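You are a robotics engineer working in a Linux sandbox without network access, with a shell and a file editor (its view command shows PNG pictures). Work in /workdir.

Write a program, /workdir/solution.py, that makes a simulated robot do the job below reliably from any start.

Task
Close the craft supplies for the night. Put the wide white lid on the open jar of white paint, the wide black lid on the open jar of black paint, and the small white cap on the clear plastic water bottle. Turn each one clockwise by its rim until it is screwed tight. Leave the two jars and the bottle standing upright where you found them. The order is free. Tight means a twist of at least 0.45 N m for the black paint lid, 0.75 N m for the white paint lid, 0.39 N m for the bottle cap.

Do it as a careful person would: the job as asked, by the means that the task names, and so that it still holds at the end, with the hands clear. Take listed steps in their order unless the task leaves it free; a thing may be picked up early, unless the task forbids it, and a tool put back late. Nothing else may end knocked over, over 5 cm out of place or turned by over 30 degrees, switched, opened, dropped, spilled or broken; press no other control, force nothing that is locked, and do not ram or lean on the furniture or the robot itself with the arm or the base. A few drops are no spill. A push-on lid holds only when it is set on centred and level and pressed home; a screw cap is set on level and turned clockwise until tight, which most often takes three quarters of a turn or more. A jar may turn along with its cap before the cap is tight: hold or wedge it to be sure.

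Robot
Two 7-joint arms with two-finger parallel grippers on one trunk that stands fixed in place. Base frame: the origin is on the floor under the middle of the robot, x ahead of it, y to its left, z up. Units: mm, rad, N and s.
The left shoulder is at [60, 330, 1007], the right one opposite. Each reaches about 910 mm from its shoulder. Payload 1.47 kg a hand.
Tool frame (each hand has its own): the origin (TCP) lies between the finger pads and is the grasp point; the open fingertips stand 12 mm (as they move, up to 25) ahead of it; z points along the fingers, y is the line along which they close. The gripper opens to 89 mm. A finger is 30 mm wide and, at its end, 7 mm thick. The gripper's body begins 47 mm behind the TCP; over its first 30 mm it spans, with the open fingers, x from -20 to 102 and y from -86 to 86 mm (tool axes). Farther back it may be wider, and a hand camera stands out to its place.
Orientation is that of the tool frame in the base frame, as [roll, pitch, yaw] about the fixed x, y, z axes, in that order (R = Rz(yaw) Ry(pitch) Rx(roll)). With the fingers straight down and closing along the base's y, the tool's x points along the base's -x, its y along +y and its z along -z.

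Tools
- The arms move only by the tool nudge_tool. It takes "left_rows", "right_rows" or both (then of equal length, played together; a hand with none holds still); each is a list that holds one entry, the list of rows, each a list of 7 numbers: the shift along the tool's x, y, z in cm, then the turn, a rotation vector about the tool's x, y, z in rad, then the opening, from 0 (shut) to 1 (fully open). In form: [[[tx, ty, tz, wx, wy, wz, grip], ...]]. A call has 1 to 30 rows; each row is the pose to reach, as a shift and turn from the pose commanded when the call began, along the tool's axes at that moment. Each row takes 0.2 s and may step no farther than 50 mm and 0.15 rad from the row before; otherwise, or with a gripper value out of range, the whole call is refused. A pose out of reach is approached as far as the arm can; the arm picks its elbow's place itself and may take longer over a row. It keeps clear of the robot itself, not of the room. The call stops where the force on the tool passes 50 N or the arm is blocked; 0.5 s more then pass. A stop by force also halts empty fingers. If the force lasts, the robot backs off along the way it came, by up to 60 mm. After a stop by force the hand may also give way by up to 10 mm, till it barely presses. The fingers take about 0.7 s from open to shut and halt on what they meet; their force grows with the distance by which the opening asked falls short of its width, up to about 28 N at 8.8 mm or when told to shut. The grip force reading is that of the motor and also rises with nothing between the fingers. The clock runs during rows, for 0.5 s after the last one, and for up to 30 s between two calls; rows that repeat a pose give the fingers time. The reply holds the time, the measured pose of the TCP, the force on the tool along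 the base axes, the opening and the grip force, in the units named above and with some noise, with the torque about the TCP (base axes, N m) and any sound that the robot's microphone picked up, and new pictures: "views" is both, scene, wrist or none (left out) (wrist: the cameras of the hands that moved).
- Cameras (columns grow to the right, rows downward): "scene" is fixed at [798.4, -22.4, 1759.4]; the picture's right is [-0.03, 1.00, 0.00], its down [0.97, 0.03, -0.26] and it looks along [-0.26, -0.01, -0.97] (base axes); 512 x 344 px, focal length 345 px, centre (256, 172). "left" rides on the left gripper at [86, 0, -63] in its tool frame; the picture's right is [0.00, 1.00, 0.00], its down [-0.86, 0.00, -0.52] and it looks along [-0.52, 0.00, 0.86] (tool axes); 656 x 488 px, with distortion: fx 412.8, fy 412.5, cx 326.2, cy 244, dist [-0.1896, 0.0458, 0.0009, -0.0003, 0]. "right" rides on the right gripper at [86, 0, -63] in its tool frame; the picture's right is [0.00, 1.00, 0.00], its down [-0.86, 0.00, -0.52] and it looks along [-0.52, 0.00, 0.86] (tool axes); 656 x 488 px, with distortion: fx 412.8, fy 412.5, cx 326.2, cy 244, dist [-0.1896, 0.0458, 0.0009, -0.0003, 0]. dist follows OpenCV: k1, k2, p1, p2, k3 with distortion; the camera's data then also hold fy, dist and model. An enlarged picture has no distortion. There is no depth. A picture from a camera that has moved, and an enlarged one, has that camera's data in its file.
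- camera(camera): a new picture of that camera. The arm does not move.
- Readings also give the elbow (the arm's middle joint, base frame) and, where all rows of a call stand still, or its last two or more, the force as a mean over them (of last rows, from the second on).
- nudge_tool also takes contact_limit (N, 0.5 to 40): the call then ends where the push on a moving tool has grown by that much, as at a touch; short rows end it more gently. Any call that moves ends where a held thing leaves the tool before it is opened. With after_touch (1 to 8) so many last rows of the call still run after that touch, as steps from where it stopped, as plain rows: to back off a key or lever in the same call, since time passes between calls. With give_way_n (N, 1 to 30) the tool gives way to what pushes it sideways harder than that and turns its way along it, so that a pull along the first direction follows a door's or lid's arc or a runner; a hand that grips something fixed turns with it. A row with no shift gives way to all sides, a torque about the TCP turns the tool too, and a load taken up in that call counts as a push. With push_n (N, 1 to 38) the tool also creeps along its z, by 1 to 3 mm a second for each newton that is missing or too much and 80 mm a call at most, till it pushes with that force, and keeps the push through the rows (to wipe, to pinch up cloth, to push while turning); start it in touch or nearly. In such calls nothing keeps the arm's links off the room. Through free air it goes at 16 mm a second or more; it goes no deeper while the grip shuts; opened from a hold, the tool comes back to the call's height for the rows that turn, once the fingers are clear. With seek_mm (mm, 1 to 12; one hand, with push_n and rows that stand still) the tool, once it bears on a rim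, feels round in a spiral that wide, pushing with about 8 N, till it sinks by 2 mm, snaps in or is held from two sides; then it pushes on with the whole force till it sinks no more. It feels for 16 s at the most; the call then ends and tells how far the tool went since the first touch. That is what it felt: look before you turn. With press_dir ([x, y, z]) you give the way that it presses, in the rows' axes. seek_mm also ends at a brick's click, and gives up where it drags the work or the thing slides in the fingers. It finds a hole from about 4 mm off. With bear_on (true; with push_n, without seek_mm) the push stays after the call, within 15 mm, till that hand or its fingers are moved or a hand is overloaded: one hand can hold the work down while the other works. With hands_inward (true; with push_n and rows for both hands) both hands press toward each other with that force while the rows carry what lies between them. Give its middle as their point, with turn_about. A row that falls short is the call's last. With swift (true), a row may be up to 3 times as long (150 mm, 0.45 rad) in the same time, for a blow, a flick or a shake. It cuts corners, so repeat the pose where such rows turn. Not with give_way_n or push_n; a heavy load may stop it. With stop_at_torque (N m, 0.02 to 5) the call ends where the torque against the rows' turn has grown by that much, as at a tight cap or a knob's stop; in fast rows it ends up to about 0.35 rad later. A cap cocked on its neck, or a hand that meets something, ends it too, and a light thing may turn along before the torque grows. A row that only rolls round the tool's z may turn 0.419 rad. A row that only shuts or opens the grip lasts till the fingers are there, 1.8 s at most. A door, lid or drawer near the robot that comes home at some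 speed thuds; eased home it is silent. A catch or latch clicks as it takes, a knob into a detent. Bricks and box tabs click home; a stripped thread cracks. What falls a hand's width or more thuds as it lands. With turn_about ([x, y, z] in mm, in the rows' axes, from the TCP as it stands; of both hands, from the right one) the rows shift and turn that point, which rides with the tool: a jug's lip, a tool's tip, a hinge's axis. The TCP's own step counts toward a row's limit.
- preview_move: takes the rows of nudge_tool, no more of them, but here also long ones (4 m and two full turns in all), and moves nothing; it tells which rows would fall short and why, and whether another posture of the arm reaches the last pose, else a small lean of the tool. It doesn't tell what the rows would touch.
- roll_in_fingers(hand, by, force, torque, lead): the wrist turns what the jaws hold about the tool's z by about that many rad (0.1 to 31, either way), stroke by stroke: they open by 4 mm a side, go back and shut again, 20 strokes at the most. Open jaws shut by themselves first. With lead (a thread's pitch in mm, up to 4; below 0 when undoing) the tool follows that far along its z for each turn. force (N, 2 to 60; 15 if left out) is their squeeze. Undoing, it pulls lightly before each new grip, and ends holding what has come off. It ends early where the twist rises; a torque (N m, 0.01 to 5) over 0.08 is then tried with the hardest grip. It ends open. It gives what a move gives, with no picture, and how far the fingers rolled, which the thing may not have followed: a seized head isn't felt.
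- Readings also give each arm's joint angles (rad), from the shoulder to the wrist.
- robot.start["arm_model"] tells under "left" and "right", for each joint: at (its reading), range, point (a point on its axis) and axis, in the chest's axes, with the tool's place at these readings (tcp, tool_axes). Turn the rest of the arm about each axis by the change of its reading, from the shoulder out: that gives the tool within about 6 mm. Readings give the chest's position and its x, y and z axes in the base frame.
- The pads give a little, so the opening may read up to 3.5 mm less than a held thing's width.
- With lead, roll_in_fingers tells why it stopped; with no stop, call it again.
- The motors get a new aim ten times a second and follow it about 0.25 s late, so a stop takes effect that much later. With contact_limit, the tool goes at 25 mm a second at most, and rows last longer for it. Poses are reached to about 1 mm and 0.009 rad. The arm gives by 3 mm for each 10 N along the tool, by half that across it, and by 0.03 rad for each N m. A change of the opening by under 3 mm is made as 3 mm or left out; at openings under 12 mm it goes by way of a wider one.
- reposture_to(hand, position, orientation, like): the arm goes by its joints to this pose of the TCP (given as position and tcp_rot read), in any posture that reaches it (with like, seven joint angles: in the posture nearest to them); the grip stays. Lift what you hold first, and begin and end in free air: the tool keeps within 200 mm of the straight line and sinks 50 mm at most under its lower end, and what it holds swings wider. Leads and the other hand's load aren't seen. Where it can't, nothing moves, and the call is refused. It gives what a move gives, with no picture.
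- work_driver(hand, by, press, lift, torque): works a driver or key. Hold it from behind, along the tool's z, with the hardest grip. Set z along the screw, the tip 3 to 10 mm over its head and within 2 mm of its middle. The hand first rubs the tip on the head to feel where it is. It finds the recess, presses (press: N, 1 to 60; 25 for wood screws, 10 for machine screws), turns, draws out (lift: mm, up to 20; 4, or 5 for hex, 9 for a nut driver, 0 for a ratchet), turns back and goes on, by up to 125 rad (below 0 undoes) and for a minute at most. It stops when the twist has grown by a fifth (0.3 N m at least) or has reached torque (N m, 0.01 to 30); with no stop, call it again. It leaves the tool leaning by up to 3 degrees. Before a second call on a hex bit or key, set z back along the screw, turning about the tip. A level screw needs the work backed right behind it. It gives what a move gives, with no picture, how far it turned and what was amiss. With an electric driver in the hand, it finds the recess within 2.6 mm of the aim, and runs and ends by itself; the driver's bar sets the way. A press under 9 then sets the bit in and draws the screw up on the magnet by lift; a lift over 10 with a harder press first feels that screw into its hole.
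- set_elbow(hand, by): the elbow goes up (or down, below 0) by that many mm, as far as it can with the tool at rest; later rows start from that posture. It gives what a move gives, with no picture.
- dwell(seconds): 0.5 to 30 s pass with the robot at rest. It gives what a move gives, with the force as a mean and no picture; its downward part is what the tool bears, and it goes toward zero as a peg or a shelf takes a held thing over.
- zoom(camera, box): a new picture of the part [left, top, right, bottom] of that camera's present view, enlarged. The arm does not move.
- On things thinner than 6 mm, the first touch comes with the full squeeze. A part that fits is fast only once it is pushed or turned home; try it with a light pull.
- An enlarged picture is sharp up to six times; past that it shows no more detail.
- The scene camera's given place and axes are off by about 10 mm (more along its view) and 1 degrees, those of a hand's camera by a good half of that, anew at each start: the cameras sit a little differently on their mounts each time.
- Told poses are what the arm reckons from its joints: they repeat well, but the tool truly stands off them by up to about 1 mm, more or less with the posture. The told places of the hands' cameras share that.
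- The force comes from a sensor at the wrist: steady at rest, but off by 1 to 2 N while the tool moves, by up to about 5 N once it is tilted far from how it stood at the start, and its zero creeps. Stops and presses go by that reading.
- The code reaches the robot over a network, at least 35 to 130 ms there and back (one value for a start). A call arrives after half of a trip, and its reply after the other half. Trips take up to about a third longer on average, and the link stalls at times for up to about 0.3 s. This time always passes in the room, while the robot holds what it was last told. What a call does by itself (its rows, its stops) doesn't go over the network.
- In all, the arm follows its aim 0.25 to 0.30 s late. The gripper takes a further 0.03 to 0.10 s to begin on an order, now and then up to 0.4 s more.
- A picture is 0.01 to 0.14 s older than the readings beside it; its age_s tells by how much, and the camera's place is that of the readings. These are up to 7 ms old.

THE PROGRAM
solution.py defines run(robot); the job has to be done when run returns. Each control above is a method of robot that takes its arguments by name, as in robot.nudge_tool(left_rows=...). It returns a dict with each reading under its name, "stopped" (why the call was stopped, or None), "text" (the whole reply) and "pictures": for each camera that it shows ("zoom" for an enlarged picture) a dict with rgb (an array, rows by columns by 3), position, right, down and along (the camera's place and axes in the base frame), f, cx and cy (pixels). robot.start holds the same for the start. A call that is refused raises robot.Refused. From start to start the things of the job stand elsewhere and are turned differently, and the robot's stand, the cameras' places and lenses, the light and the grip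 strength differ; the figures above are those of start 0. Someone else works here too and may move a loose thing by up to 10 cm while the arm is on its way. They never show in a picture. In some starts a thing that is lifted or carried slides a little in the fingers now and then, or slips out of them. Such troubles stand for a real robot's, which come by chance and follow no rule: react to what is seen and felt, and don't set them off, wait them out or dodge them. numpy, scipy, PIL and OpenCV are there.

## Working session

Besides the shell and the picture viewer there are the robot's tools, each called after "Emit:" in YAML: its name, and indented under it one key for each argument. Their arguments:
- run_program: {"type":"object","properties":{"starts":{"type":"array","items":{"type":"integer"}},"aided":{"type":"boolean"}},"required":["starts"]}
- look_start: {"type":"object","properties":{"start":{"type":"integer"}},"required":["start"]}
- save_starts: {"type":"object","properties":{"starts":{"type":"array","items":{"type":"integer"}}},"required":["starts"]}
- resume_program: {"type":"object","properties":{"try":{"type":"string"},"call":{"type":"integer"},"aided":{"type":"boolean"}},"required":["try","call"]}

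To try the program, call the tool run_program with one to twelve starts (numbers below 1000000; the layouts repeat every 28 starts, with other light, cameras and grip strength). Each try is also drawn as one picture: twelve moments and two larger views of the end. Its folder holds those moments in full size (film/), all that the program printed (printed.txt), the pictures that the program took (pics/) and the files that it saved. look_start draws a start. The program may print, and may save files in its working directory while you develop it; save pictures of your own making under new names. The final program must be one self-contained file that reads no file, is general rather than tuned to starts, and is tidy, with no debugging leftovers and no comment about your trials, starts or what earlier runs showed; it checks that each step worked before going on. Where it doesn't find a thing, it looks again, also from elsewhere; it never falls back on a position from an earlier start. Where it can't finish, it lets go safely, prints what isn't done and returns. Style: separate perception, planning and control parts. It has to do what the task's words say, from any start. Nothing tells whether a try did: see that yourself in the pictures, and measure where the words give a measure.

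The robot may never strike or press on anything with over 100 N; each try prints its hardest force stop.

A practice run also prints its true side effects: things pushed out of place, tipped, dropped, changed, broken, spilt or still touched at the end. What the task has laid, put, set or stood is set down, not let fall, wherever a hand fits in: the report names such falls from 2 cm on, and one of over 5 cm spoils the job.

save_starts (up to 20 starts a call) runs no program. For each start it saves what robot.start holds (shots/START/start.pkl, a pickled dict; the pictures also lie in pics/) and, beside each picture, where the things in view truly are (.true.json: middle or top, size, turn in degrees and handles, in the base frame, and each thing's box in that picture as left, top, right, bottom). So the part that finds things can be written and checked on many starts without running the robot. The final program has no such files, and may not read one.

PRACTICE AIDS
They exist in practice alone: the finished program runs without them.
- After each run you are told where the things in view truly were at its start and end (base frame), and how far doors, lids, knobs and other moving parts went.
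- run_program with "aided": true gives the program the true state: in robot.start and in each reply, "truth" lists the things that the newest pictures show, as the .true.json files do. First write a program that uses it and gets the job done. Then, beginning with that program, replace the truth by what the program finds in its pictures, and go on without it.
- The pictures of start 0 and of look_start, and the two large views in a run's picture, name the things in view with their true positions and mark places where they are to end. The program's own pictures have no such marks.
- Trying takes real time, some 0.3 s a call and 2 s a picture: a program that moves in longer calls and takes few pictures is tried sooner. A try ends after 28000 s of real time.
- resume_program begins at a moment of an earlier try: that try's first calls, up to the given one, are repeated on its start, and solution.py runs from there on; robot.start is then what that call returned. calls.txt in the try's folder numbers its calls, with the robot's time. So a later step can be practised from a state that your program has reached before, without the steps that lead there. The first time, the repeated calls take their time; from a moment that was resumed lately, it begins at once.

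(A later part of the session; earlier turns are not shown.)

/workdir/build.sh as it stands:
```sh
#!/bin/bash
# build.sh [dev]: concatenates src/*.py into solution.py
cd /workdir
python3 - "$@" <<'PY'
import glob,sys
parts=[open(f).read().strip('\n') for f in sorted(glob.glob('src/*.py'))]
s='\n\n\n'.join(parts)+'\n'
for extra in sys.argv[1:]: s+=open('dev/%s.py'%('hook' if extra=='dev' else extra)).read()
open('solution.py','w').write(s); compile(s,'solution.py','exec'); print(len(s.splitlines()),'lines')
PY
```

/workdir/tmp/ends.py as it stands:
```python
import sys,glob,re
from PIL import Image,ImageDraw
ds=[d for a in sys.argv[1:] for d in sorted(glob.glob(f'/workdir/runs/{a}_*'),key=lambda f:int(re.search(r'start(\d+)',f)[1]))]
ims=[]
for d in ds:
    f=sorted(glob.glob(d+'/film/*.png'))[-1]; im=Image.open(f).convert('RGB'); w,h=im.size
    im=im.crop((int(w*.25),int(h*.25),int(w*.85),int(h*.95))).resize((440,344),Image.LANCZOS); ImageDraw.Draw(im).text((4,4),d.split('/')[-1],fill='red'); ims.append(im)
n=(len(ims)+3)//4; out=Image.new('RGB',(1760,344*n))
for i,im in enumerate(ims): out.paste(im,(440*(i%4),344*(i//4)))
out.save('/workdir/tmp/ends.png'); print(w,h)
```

Emit:
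run_program:
  starts: [66,71,76,78,79,80]
  aided: true

```text
start 66: the program ran to its end; ended at 283 s after 160 calls; force stops 0; side effects: none; picture: runs/040_start66/film.png
truly, at the start (base frame, mm): white paint jar middle [366.0, 203.0, 793.0], turned -77.0 degrees; black paint jar middle [451.0, -105.0, 793.0], turned -96.0 degrees; water bottle middle [729.0, 14.0, 854.0], turned 174.0 degrees; black paint lid middle [380.0, -220.0, 766.0], turned -90.0 degrees; bottle cap middle [520.0, -180.0, 768.0], turned -90.0 degrees; white paint lid middle [380.0, 120.0, 766.0], turned -90.0 degrees; high digit cube middle [595.0, -245.0, 774.0], turned -73.0 degrees
truly, at the end (base frame, mm): white paint jar middle [366.0, 203.0, 793.0], turned -77.0 degrees; black paint jar middle [451.0, -105.0, 793.0], turned -96.0 degrees; water bottle middle [729.0, 14.0, 854.0], turned 174.0 degrees; rough plaque middle [580.0, 430.0, 766.0], turned -95.0 degrees; high digit cube middle [595.0, -245.0, 774.0], turned -73.0 degrees; blank plaque middle [585.0, 230.0, 766.0], turned -86.0 degrees
truly, parts that move: loaded glue stick slides from 0 (shut) to 126 (open) mm: 0 at the start, 0 to 0 on the way, 0 at the end; glue gun trigger turns from 0 (shut) to 17 (open) degrees: -0 at the start, -0 to -0 on the way, -0 at the end; feed carriage slides from 0 (shut) to 5 (open) mm: -0 at the start, -0 to -0 on the way, -0 at the end
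Trying tip black lid 118 [1.8, -0.3, 3.4] 9.6
Trying tip upturned black lid 53 [3.3, -3.2, 1.8] 12.4
Trying done black lid ['black lid'] 1
Trying tip white lid 127 [3.4, -3.2, 1.8] 8.8
Trying tip upturned white lid 61 [4.3, -4.0, 1.2] 7.0
Trying done white lid ['white lid'] 1
Trying done cap ['upturned cap'] 0

start 71: the program ran to its end; ended at 333 s after 180 calls; force stops 0; side effects: none; picture: runs/040_start71/film.png
truly, at the start (base frame, mm): white paint jar middle [411.0, -63.0, 793.0], turned 27.0 degrees; black paint jar middle [414.0, 40.0, 793.0], turned 78.0 degrees; water bottle middle [647.0, -21.0, 854.0], turned 84.0 degrees; white paint lid middle [480.0, 120.0, 766.0], turned -90.0 degrees; black paint lid middle [480.0, -220.0, 766.0], turned -90.0 degrees; bottle cap middle [620.0, -180.0, 768.0], turned -90.0 degrees
truly, at the end (base frame, mm): white paint jar middle [411.0, -63.0, 793.0], turned 27.0 degrees; black paint jar middle [414.0, 40.0, 793.0], turned 78.0 degrees; water bottle middle [647.0, -21.0, 854.0], turned 84.0 degrees; black paint lid middle [483.0, -192.0, 766.0], turned -89.0 degrees; white paint lid middle [488.0, 183.0, 766.0], turned -10.0 degrees
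truly, parts that move: loaded glue stick slides from 0 (shut) to 126 (open) mm: 0 at the start, 0 to 0 on the way, 0 at the end; glue gun trigger turns from 0 (shut) to 17 (open) degrees: -0 at the start, -0 to -0 on the way, -0 at the end
Trying tip black lid 116 [1.2, 1.2, 0.7] 7.9
Trying tip upturned black lid 56 [-0.7, 1.2, 1.6] 8.6
Trying done black lid ['black lid'] 1
Trying tip white lid 128 [-0.9, 0.7, 4.7] 12.6
Trying tip upturned white lid 63 [-0.1, -0.6, 5.6] 6.9
Trying done white lid ['white lid'] 1
Trying done cap ['cap'] 1

start 76: the program ran to its end; ended at 332 s after 184 calls; force stops 0; side effects: none; picture: runs/040_start76/film.png
truly, at the start (base frame, mm): white paint jar middle [441.0, 86.0, 793.0], turned 22.0 degrees; black paint jar middle [448.0, -147.0, 793.0], turned 6.0 degrees; water bottle middle [654.0, 60.0, 854.0], turned 113.0 degrees; white paint lid middle [530.0, 170.0, 766.0], turned -90.0 degrees; black paint lid middle [530.0, -170.0, 766.0], turned -90.0 degrees
truly, at the end (base frame, mm): white paint jar middle [441.0, 86.0, 793.0], turned 22.0 degrees; black paint jar middle [448.0, -147.0, 793.0], turned 6.0 degrees; water bottle middle [654.0, 60.0, 854.0], turned 113.0 degrees; white paint lid middle [561.0, 171.0, 766.0], turned 9.0 degrees
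truly, parts that move: loaded glue stick slides from 0 (shut) to 126 (open) mm: 0 at the start, 0 to 0 on the way, 0 at the end; glue gun trigger turns from 0 (shut) to 17 (open) degrees: -0 at the start, -0 to -0 on the way, -0 at the end
Trying tip black lid 123 [-0.9, 0.7, 3.7] 11.3
Trying tip upturned black lid 56 [-0.3, -0.7, 7.3] 12.3
Trying done black lid ['black lid'] 1
Trying tip white lid 126 [-0.9, -0.5, 4.1] 11.8
Trying tip upturned white lid 52 [2.8, -1.8, 2.4] 12.6
Trying done white lid ['white lid'] 1
Trying done cap ['cap'] 1

start 78: the program ran to its end; ended at 337 s after 184 calls; force stops 0; side effects: none; picture: runs/040_start78/film.png
truly, at the start (base frame, mm): white paint jar middle [658.0, 165.0, 793.0], turned 176.0 degrees; black paint jar middle [621.0, -9.0, 793.0], turned 33.0 degrees; water bottle middle [737.0, -76.0, 854.0], turned 86.0 degrees; black paint lid middle [530.0, -120.0, 766.0], turned -90.0 degrees; white paint lid middle [530.0, 220.0, 766.0], turned -90.0 degrees; bottle cap middle [670.0, -80.0, 768.0], turned -90.0 degrees
truly, at the end (base frame, mm): white paint jar middle [658.0, 165.0, 793.0], turned 176.0 degrees; black paint jar middle [621.0, -9.0, 793.0], turned 33.0 degrees; water bottle middle [737.0, -76.0, 854.0], turned 86.0 degrees; black paint lid middle [499.0, -169.0, 766.0], turned -108.0 degrees; white paint lid middle [467.0, 110.0, 766.0], turned -71.0 degrees
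truly, parts that move: loaded glue stick slides from 0 (shut) to 126 (open) mm: 0 at the start, 0 to 0 on the way, 0 at the end; glue gun trigger turns from 0 (shut) to 17 (open) degrees: -0 at the start, -0 to -0 on the way, -0 at the end
Trying tip black lid 125 [-0.5, 0.4, 5.0] 12.2
Trying tip upturned black lid 55 [-0.5, 1.1, 5.3] 11.9
Trying done black lid ['black lid'] 1
Trying tip white lid 127 [-0.6, 0.5, -0.5] 12.5
Trying tip upturned white lid 60 [-0.8, -1.4, 0.6] 10.9
Trying done white lid ['white lid'] 1
Trying done cap ['cap'] 1

start 79: the program ran to its end; ended at 472 s after 243 calls; force stops 0; side effects: none; picture: runs/040_start79/film.png
truly, at the start (base frame, mm): white paint jar middle [592.0, 280.0, 793.0], turned -104.0 degrees; black paint jar middle [797.0, 31.0, 793.0], turned 100.0 degrees; water bottle middle [737.0, -103.0, 854.0], turned -180.0 degrees; white paint lid middle [530.0, 170.0, 766.0], turned -90.0 degrees; black paint lid middle [530.0, -170.0, 766.0], turned -90.0 degrees
truly, at the end (base frame, mm): white paint jar middle [592.0, 280.0, 793.0], turned -104.0 degrees; black paint jar middle [797.0, 31.0, 793.0], turned 100.0 degrees; water bottle middle [737.0, -103.0, 854.0], turned -180.0 degrees; bottle cap middle [542.0, -160.0, 768.0], turned 102.0 degrees
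truly, parts that move: loaded glue stick slides from 0 (shut) to 126 (open) mm: 0 at the start, 0 to 0 on the way, 0 at the end; glue gun trigger turns from 0 (shut) to 17 (open) degrees: -0 at the start, -0 to -0 on the way, -0 at the end
Trying tip black lid 125 [0.0, -1.5, 3.9] 9.8
Trying tip upturned black lid 55 [-0.2, 0.1, 3.6] 8.3
Trying done black lid ['black lid'] 1
Trying tip white lid 125 [0.5, -1.4, 3.3] 9.2
Trying tip upturned white lid 59 [-0.7, 0.2, 7.9] 7.2
Trying done white lid ['white lid'] 1
Trying done cap ['cap'] 1

start 80: the program ran to its end; ended at 372 s after 203 calls; force stops 0; side effects: none; picture: runs/040_start80/film.png
truly, at the start (base frame, mm): white paint jar middle [664.0, -3.0, 793.0], turned -160.0 degrees; black paint jar middle [559.0, -77.0, 793.0], turned -89.0 degrees; water bottle middle [798.0, -37.0, 854.0], turned -169.0 degrees; black paint lid middle [580.0, -170.0, 766.0], turned -90.0 degrees; white paint lid middle [580.0, 170.0, 766.0], turned -90.0 degrees
truly, at the end (base frame, mm): white paint jar middle [664.0, -3.0, 793.0], turned -160.0 degrees; black paint jar middle [559.0, -77.0, 793.0], turned -89.0 degrees; water bottle middle [798.0, -37.0, 854.0], turned -169.0 degrees
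truly, parts that move: loaded glue stick slides from 0 (shut) to 126 (open) mm: 0 at the start, 0 to 0 on the way, 0 at the end; glue gun trigger turns from 0 (shut) to 17 (open) degrees: -0 at the start, -0 to -0 on the way, -0 at the end
Trying tip black lid 90 [1.3, 3.7, 9.5] 12.4
Trying tip upturned black lid 68 [0.0, 1.9, 7.4] 9.3
Trying done black lid ['black lid'] 1
Trying tip white lid 123 [1.1, -0.6, 3.2] 11.6
Trying tip upturned white lid 83 [3.1, -1.3, 6.4] 9.3
Trying tip upturned white lid 56 [1.0, -0.7, 3.0] 11.8
Trying done white lid ['white lid'] 2
Trying done cap ['cap'] 1
```

```bash
cd /workdir && tail -12 runs/040_start66/log.txt | cut -c1-300; ls runs/040_start66; cat tmp/dryt.py
```

```text
  grasped upturned white lid w 60.4 gf 27.5 F [-1.2, 1.3, 0.4] c120 t203
Trying tip upturned white lid 61 [4.3, -4.0, 1.2] 7.0
survey {'black jar': ([451.0, -105.0], 0.4), 'white jar': ([366.0, 202.0], 0.8), 'bottle': ([728.0, 13.0], 1.8), 'black lid': ([359.0, 8.0], 1.1), 'white lid': ([432.0, 75.0], 9.9), 'cap': ([519.0, -180.0], 1.0)} c136 t232
== close black jar hold right 70 t23 lean 20 stroke [87.5 52.5] pick 88 tallest 50.0 plan 0.1s
Trying done white lid ['white lid'] 1
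  locate cap moved [-0.6 -2.6 -2. ] err [-1.6 -2.5  0.3] score 0.45
  locate cap moved [-0.3  0.6 -0.3] err [-2.  -1.8 -0. ] score 0.41
  grasped cap w 31.2 gf 27.8 F [-0.6, 0.2, 0.4] c142 t244
survey {'black jar': ([451.0, -105.0], 0.4), 'white jar': ([366.0, 202.0], 0.8), 'bottle': ([728.0, 13.0], 1.8), 'black lid': ([359.0, 8.0], 1.1), 'white lid': ([432.0, 75.0], 1.1), 'upturned cap': ([577.0, -162.0], nan)} c160 t283
== close black jar hold right 70 t23 lean 20 stroke [87.5 52.5] pick 88 tallest 50.0 plan 2.3s
Trying done cap ['upturned cap'] 0
END c160 t283 real 415
01_survey.pkl
02_survey.pkl
03_survey.pkl
04_survey.pkl
05_survey.pkl
06_survey.pkl
calls.txt
film
film.png
log.txt
pics
printed.txt
solution.py
import pickle,glob,sys,time,re,numpy as np
sys.path.insert(0,'/workdir'); import solution as S
from multiprocessing import Pool
def dry(n):
    f=sorted(glob.glob(f'/workdir/runs/01[569]_start{n}/01_survey.pkl'))[-1]; d=pickle.load(open(f,'rb'))
    c=S.Clutter.__new__(S.Clutter); c.__dict__.update(d['clutter']); P=S.Planner(pickle.load(open(f'/workdir/shots/{n}/start.pkl','rb')))
    room=S.Room(d['table'],d['feet'],c); out=[]
    for lid in S.UPTURNED:
        t=time.time(); p=next(filter(None,(P.plan_tumble(lid,room) for c.tallest in (50,32,16))),None); t=time.time()-t
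        out.append('%s %s %.0fs'%(lid,p and '%s%.0f d%.0f n%d'%(p.pick.hand[0],np.degrees(p.pick.heading),np.linalg.norm(p.spot-room.feet[lid]),len(p.way))+" h%.0f T%d"%(np.degrees(p.way[-1][3]),c.tallest),t))
    return '%2d '%n+' | '.join(out)
if __name__=='__main__':
    for l in Pool(2).imap(dry,[int(a) for a in sys.argv[1:]] or range(28)): print(l,flush=True)
```

View /workdir/runs/040_start66/film.png

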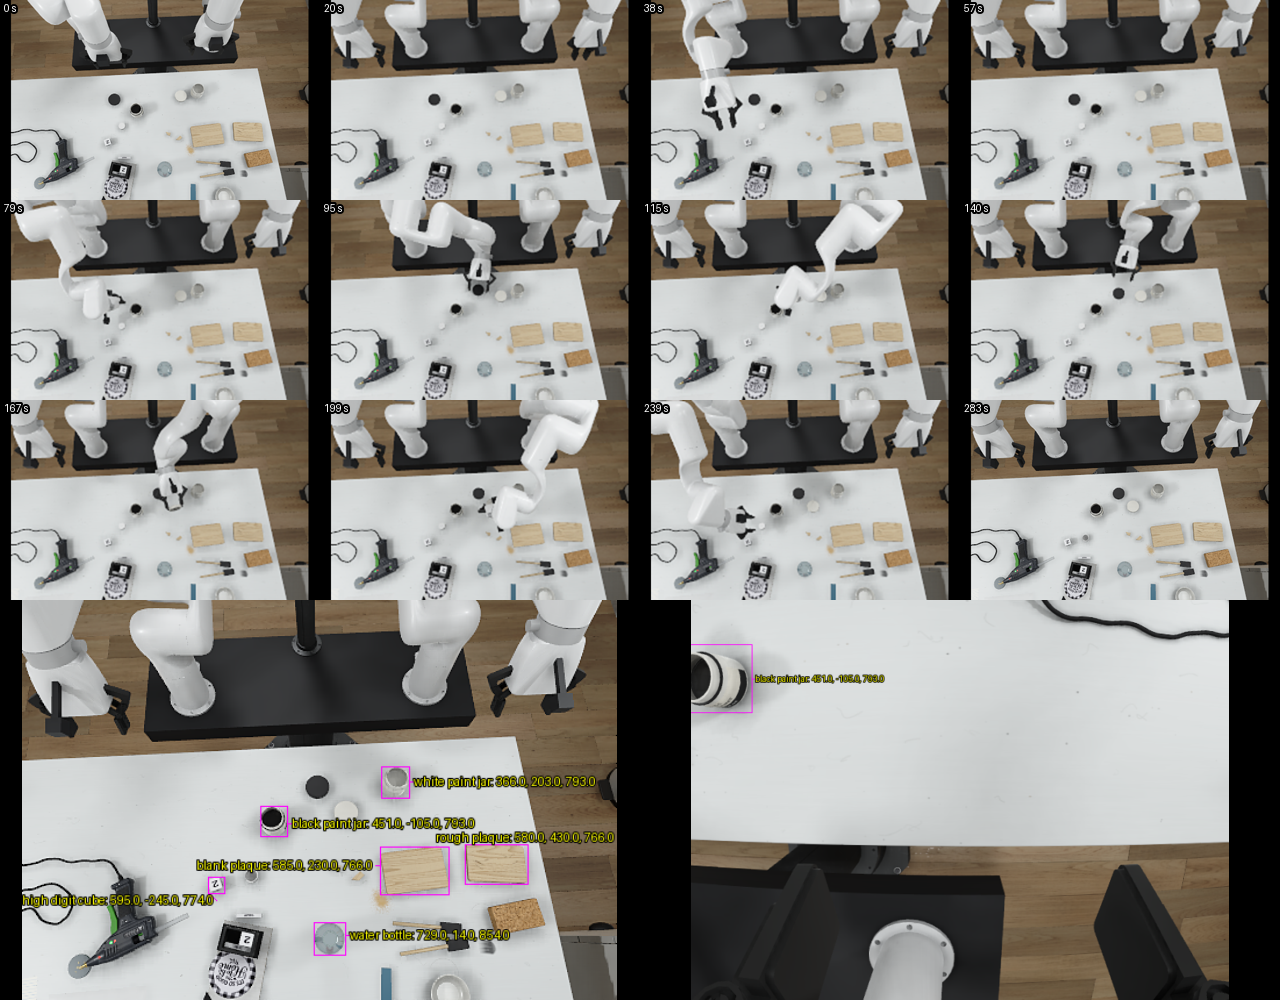

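```bash
cd /workdir && ./build.sh dev && rm -rf tmp/src_ctx7a && cp -r src tmp/src_ctx7a
```

```text
1880 lines
```

Emit:
run_program:
  starts: [57,69,73,81,82,83,84,85,86,87,88,89]
  aided: true

```text
start 57: the program ran to its end; ended at 831 s after 490 calls; force stops 0; side effects: none; picture: runs/041_start57/film.png
truly, at the start (base frame, mm): white paint jar middle [576.0, -21.0, 793.0], turned 138.0 degrees; black paint jar middle [491.0, -250.0, 793.0], turned -34.0 degrees; water bottle middle [837.0, 32.0, 854.0], turned 127.0 degrees; white paint lid middle [580.0, 170.0, 766.0], turned -90.0 degrees; black paint lid middle [580.0, -170.0, 766.0], turned -90.0 degrees
truly, at the end (base frame, mm): white paint jar middle [578.0, -21.0, 793.0], turned 137.0 degrees; black paint jar middle [491.0, -250.0, 793.0], turned -34.0 degrees; water bottle middle [837.0, 32.0, 854.0], turned 121.0 degrees; black paint lid middle [491.0, -250.0, 823.0], turned 18.0 degrees
truly, parts that move: loaded glue stick slides from 0 (shut) to 126 (open) mm: 0 at the start, 0 to 0 on the way, 0 at the end; glue gun trigger turns from 0 (shut) to 17 (open) degrees: -0 at the start, -0 to -0 on the way, -0 at the end
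Trying again, because the left hand was stopped: stopped in row 9 (left hand): the held thing left the tool; the commanded pose is now the measured one.
Trying again, because the right hand was stopped: stopped in row 5 (right hand): the held thing left the tool; the commanded pose is now the measured one.
All three lids are screwed tight.

start 69: the program ran to its end; ended at 770 s after 490 calls; force stops 0; side effects: none; picture: runs/041_start69/film.png
truly, at the start (base frame, mm): white paint jar middle [721.0, 30.0, 793.0], turned 22.0 degrees; black paint jar middle [387.0, 137.0, 793.0], turned -66.0 degrees; water bottle middle [810.0, 155.0, 854.0], turned -60.0 degrees; black paint lid middle [480.0, -120.0, 766.0], turned -90.0 degrees; bottle cap middle [620.0, -80.0, 768.0], turned -90.0 degrees; white paint lid middle [480.0, 220.0, 766.0], turned -90.0 degrees
truly, at the end (base frame, mm): white paint jar middle [720.0, 30.0, 793.0], turned 22.0 degrees; black paint jar middle [385.0, 136.0, 793.0], turned -67.0 degrees; water bottle middle [810.0, 155.0, 854.0], turned -72.0 degrees; black paint lid middle [385.0, 136.0, 823.0], turned 6.0 degrees
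truly, parts that move: loaded glue stick slides from 0 (shut) to 126 (open) mm: 0 at the start, 0 to 0 on the way, 0 at the end; glue gun trigger turns from 0 (shut) to 17 (open) degrees: -0 at the start, -0 to -0 on the way, -0 at the end
Trying again, because the bottle slid down in the fingers.
All three lids are screwed tight.

start 73: the program ran to its end; ended at 746 s after 498 calls; force stops 0; side effects: none; picture: runs/041_start73/film.png
truly, at the start (base frame, mm): white paint jar middle [605.0, 35.0, 793.0], turned -81.0 degrees; black paint jar middle [474.0, -31.0, 793.0], turned -122.0 degrees; water bottle middle [576.0, -65.0, 854.0], turned -162.0 degrees; white paint lid middle [530.0, 120.0, 766.0], turned -90.0 degrees; black paint lid middle [530.0, -220.0, 766.0], turned -90.0 degrees
truly, at the end (base frame, mm): white paint jar middle [605.0, 34.0, 793.0], turned -92.0 degrees; black paint jar middle [473.0, -32.0, 793.0], turned -130.0 degrees; water bottle middle [577.0, -65.0, 854.0], turned -161.0 degrees; bottle cap middle [577.0, -65.0, 944.0], turned 13.0 degrees
truly, parts that move: loaded glue stick slides from 0 (shut) to 126 (open) mm: 0 at the start, 0 to 0 on the way, 0 at the end
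Trying again, because the white jar slid down in the fingers.
All three lids are screwed tight.

start 81: the program ran to its end; ended at 991 s after 625 calls; force stops 0; side effects: none; picture: runs/041_start81/film.png
truly, at the start (base frame, mm): white paint jar middle [408.0, 47.0, 793.0], turned 110.0 degrees; black paint jar middle [387.0, -40.0, 793.0], turned 87.0 degrees; water bottle middle [607.0, 85.0, 854.0], turned 170.0 degrees; black paint lid middle [480.0, -120.0, 766.0], turned -90.0 degrees; white paint lid middle [480.0, 220.0, 766.0], turned -90.0 degrees; bottle cap middle [620.0, -80.0, 768.0], turned -90.0 degrees
truly, at the end (base frame, mm): white paint jar middle [408.0, 46.0, 793.0], turned 104.0 degrees; black paint jar middle [387.0, -39.0, 793.0], turned 87.0 degrees; water bottle middle [608.0, 85.0, 854.0], turned 170.0 degrees; bottle cap middle [608.0, 85.0, 944.0], turned -150.0 degrees; white paint lid middle [408.0, 46.0, 823.0], turned -17.0 degrees; black paint lid middle [387.0, -39.0, 823.0], turned 27.0 degrees
truly, parts that move: loaded glue stick slides from 0 (shut) to 126 (open) mm: 0 at the start, 0 to 0 on the way, 0 at the end; glue gun trigger turns from 0 (shut) to 17 (open) degrees: -0 at the start, -0 to -0 on the way, -0 at the end
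Trying again, because the right hand was stopped: stopped in row 7 (right hand): the held thing left the tool; the commanded pose is now the measured one.
Trying again, because the black jar slid down in the fingers.
Trying again, because the cap does not go on as it sits in the fingers.
Trying again, because the right hand was stopped: stopped in row 6 (right hand): the held thing left the tool; the commanded pose is now the measured one.
All three lids are screwed tight.

start 82: the program ran to its end; ended at 624 s after 388 calls; force stops 0; side effects: none; picture: runs/041_start82/film.png
truly, at the start (base frame, mm): white paint jar middle [404.0, 12.0, 793.0], turned 156.0 degrees; black paint jar middle [589.0, -225.0, 793.0], turned -99.0 degrees; water bottle middle [608.0, 84.0, 854.0], turned 84.0 degrees; white paint lid middle [480.0, 220.0, 766.0], turned -90.0 degrees; black paint lid middle [480.0, -120.0, 766.0], turned -90.0 degrees
truly, at the end (base frame, mm): white paint jar middle [404.0, 12.0, 793.0], turned 156.0 degrees; black paint jar middle [588.0, -226.0, 793.0], turned -98.0 degrees; water bottle middle [608.0, 84.0, 854.0], turned 85.0 degrees; black paint lid middle [588.0, -226.0, 823.0], turned 25.0 degrees; bottle cap middle [608.0, 84.0, 944.0], turned 4.0 degrees
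truly, parts that move: loaded glue stick slides from 0 (shut) to 126 (open) mm: 0 at the start, 0 to 0 on the way, 0 at the end; glue gun trigger turns from 0 (shut) to 17 (open) degrees: -0 at the start, -0 to -0 on the way, -0 at the end
Trying again, because the left hand was stopped: stopped in row 14 (left hand): the held thing left the tool; the commanded pose is now the measured one.
All three lids are screwed tight.

start 83: the program ran to its end; ended at 813 s after 543 calls; force stops 0; side effects: none; picture: runs/041_start83/film.png
truly, at the start (base frame, mm): white paint jar middle [548.0, 279.0, 793.0], turned 140.0 degrees; black paint jar middle [549.0, 50.0, 793.0], turned 31.0 degrees; water bottle middle [863.0, 159.0, 854.0], turned -19.0 degrees; white paint lid middle [530.0, 170.0, 766.0], turned -90.0 degrees
truly, at the end (base frame, mm): white paint jar middle [549.0, 279.0, 793.0], turned 141.0 degrees; water bottle middle [864.0, 159.0, 854.0], turned -18.0 degrees; white paint lid middle [549.0, 279.0, 823.0], turned 14.0 degrees
truly, parts that move: loaded glue stick slides from 0 (shut) to 126 (open) mm: 0 at the start, 0 to 0 on the way, 0 at the end; glue gun trigger turns from 0 (shut) to 17 (open) degrees: -0 at the start, -0 to -0 on the way, -0 at the end
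All three lids are screwed tight.

start 84: the program ran to its end; ended at 923 s after 531 calls; force stops 0; side effects: none; picture: runs/041_start84/film.png
truly, at the start (base frame, mm): white paint jar middle [611.0, 20.0, 793.0], turned -133.0 degrees; black paint jar middle [736.0, -43.0, 793.0], turned -178.0 degrees; water bottle middle [855.0, -10.0, 854.0], turned -144.0 degrees; white paint lid middle [530.0, 120.0, 766.0], turned -90.0 degrees; black paint lid middle [530.0, -220.0, 766.0], turned -90.0 degrees; blank plaque middle [735.0, 230.0, 766.0], turned -86.0 degrees
truly, at the end (base frame, mm): white paint jar middle [612.0, 20.0, 793.0], turned -133.0 degrees; black paint jar middle [736.0, -43.0, 793.0], turned -174.0 degrees; water bottle middle [856.0, -11.0, 854.0], turned -154.0 degrees
truly, parts that move: loaded glue stick slides from 0 (shut) to 126 (open) mm: 0 at the start, 0 to 0 on the way, 0 at the end; glue gun trigger turns from 0 (shut) to 17 (open) degrees: -0 at the start, -0 to -0 on the way, -0 at the end
Trying again, because the black jar slid down in the fingers.
Trying again, because the bottle slid down in the fingers.
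Trying again, because the left arm has no room in the posture that it has taken.
All three lids are screwed tight.

start 85: the program ran to its end; ended at 638 s after 383 calls; force stops 0; side effects: none; picture: runs/041_start85/film.png
truly, at the start (base frame, mm): white paint jar middle [576.0, -21.0, 793.0], turned 138.0 degrees; black paint jar middle [491.0, -250.0, 793.0], turned -34.0 degrees; water bottle middle [837.0, 32.0, 854.0], turned 127.0 degrees; white paint lid middle [580.0, 170.0, 766.0], turned -90.0 degrees; black paint lid middle [580.0, -170.0, 766.0], turned -90.0 degrees
truly, at the end (base frame, mm): white paint jar middle [575.0, -19.0, 793.0], turned 129.0 degrees; black paint jar middle [491.0, -251.0, 793.0], turned -34.0 degrees; water bottle middle [838.0, 32.0, 854.0], turned 127.0 degrees; black paint lid middle [491.0, -251.0, 823.0], turned 17.0 degrees
truly, parts that move: loaded glue stick slides from 0 (shut) to 126 (open) mm: 0 at the start, 0 to 0 on the way, 0 at the end; glue gun trigger turns from 0 (shut) to 17 (open) degrees: -0 at the start, -0 to -0 on the way, -0 at the end
All three lids are screwed tight.

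start 86: the program ran to its end; ended at 766 s after 460 calls; force stops 0; side effects: none; picture: runs/041_start86/film.png
truly, at the start (base frame, mm): white paint jar middle [697.0, 38.0, 793.0], turned 67.0 degrees; black paint jar middle [535.0, 6.0, 793.0], turned 180.0 degrees; water bottle middle [873.0, 121.0, 854.0], turned 153.0 degrees; black paint lid middle [530.0, -120.0, 766.0], turned -90.0 degrees
truly, at the end (base frame, mm): white paint jar middle [697.0, 38.0, 793.0], turned 63.0 degrees; black paint jar middle [535.0, 7.0, 793.0], turned -180.0 degrees; water bottle middle [874.0, 121.0, 854.0], turned 153.0 degrees
truly, parts that move: loaded glue stick slides from 0 (shut) to 126 (open) mm: 0 at the start, 0 to 0 on the way, 0 at the end; glue gun trigger turns from 0 (shut) to 17 (open) degrees: -0 at the start, -0 to -0 on the way, -0 at the end
All three lids are screwed tight.

start 87: the program ran to its end; ended at 492 s after 302 calls; force stops 0; side effects: none; picture: runs/041_start87/film.png
truly, at the start (base frame, mm): white paint jar middle [498.0, -23.0, 793.0], turned 171.0 degrees; black paint jar middle [564.0, -205.0, 793.0], turned -12.0 degrees; water bottle middle [683.0, -3.0, 854.0], turned 141.0 degrees; white paint lid middle [480.0, 220.0, 766.0], turned -90.0 degrees; black paint lid middle [480.0, -120.0, 766.0], turned -90.0 degrees; wood offcut middle [669.0, 141.0, 764.0], turned -105.0 degrees; bottle cap middle [620.0, -80.0, 768.0], turned -90.0 degrees
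truly, at the end (base frame, mm): white paint jar middle [497.0, -23.0, 793.0], turned 171.0 degrees; black paint jar middle [565.0, -205.0, 793.0], turned -13.0 degrees; water bottle middle [682.0, -3.0, 854.0], turned 140.0 degrees; black paint lid middle [565.0, -205.0, 823.0], turned 72.0 degrees
truly, parts that move: loaded glue stick slides from 0 (shut) to 126 (open) mm: 0 at the start, 0 to 0 on the way, 0 at the end; glue gun trigger turns from 0 (shut) to 17 (open) degrees: -0 at the start, -0 to -0 on the way, -0 at the end
All three lids are screwed tight.

start 88: the program ran to its end; ended at 806 s after 495 calls; force stops 0; side effects: none; picture: runs/041_start88/film.png
truly, at the start (base frame, mm): white paint jar middle [802.0, -47.0, 793.0], turned 80.0 degrees; black paint jar middle [467.0, -47.0, 793.0], turned 76.0 degrees; water bottle middle [565.0, -20.0, 854.0], turned 124.0 degrees; black paint lid middle [580.0, -120.0, 766.0], turned -90.0 degrees; white paint lid middle [580.0, 220.0, 766.0], turned -90.0 degrees
truly, at the end (base frame, mm): white paint jar middle [803.0, -48.0, 793.0], turned 80.0 degrees; black paint jar middle [467.0, -48.0, 793.0], turned 77.0 degrees; water bottle middle [564.0, -20.0, 854.0], turned 123.0 degrees
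truly, parts that move: loaded glue stick slides from 0 (shut) to 126 (open) mm: 0 at the start, 0 to 0 on the way, 0 at the end; glue gun trigger turns from 0 (shut) to 17 (open) degrees: -0 at the start, -0 to -0 on the way, -0 at the end
Trying again, because the cap does not go on as it sits in the fingers.
All three lids are screwed tight.

start 89: the program ran to its end; ended at 602 s after 381 calls; force stops 0; side effects: none; picture: runs/041_start89/film.png
truly, at the start (base frame, mm): white paint jar middle [421.0, 39.0, 793.0], turned 85.0 degrees; black paint jar middle [549.0, -49.0, 793.0], turned 144.0 degrees; water bottle middle [674.0, -223.0, 854.0], turned -69.0 degrees; black paint lid middle [530.0, -170.0, 766.0], turned -90.0 degrees; bottle cap middle [670.0, -130.0, 768.0], turned -90.0 degrees; white paint lid middle [530.0, 170.0, 766.0], turned -90.0 degrees; high digit cube middle [745.0, -195.0, 774.0], turned -73.0 degrees
truly, at the end (base frame, mm): white paint jar middle [421.0, 40.0, 793.0], turned 85.0 degrees; black paint jar middle [549.0, -49.0, 793.0], turned 144.0 degrees; water bottle middle [676.0, -223.0, 854.0], turned -59.0 degrees; bottle cap middle [676.0, -223.0, 944.0], turned 69.0 degrees; white paint lid middle [421.0, 40.0, 823.0], turned 13.0 degrees
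truly, parts that move: loaded glue stick slides from 0 (shut) to 126 (open) mm: 0 at the start, 0 to 0 on the way, 0 at the end; glue gun trigger turns from 0 (shut) to 17 (open) degrees: -0 at the start, -0 to -0 on the way, -0 at the end
Trying again, because the right arm has no room in the posture that it has taken.
All three lids are screwed tight.
```

```bash
cd /workdir; python3 tmp/sum.py 041 | cut -c1-220 | head -120; python3 tmp/ends.py 041
```

```text
041_57 (0.24, 'white lid') | black p1 247d 0.59/9|white <<STOP stopped in row 9 (left hand): the held thing left the tool; the c>> <<MOVEFAIL from [579.8  170.5  785.1    2.06   1.92] to [576.4  -22.16 8>> <<left hand wa
041_69 (0.19, 'white jar') | black p1 248d 0.63/10|>white|white (slid 5/2) p4 244d 1.01/13|>white|>bottle 17s <<bottle slid down in the fingers.>>|>bottle|bottle p1 249d 0.51/9|>bottle 22s
041_73 (0.25, 'cap') | >black|black p2 247d 0.68/14|>black|>white|white p1 245d 1.00/18|>white L24 <<white jar slid down in the fingers.>>|>white|bottle p1 250d 0.52/10
041_81 (0.23, 'cap') | >black|black <<STOP stopped in row 7 (right hand): the held thing left the tool; the >> <<MOVEFAIL from [ 477.3  -120.    785.2    -0.84    1.91] to [460.89 119>> <<right hand was stopped: stopped 
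041_82 (0.22, 'white lid') | white <<STOP stopped in row 14 (left hand): the held thing left the tool; the >> <<MOVEFAIL from [478.8  218.7  784.9    1.57   1.92] to [404.12   9.02 8>> <<left hand was stopped: stopped in
041_83 (0.23, 'cap') | black p4 247d 0.63/11|>white|white p1 245d 1.02/12|>white|>bottle|bottle (slid 4/1) p8 251d 0.56/10|>bottle
041_84 (0.24, 'cap') | white p1 244d 0.96/12|>black <<black jar slid down in the fingers.>>|>black|black p1 248d 0.62/10|>black|>bottle L40 54s <<bottle slid down in the fingers.>>|>bottle L40 54s|bottle p3 248d 0.55/10|
041_85 (0.28, 'cap') | black p1 246d 0.61/10|white p1 245d 0.98/18|>bottle|bottle p5 249d 0.52/8|>bottle
041_86 (0.23, 'cap') | black p1 248d 0.61/9|>white|white p1 246d 1.03/14|>white|>bottle L40 23s|bottle p6 249d 0.57/11|>bottle L40
041_87 (0.29, 'white lid') | black p1 246d 0.59/9|white p1 244d 0.95/13|bottle p8 249d 0.53/9
041_88 (0.22, 'cap') | >black 15s|black p3 248d 0.62/9|>black|>white 14s|white (slid 3/0) p1 249d 0.94/10|>white|bottle (slid 3/1) p0 <<cap does not go on as it sits in the fingers.>>|bottle p1 248d 0.53/12
041_89 (0.25, 'white lid') | black p1 247d 0.63/10|white p1 247d 0.98/11|>bottle|bottle p2 249d 0.49/11|>bottle <<right arm has no room in the posture that it has taken.>>|>bottle <<DEVIATE 0.45 right>>
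640 400
```

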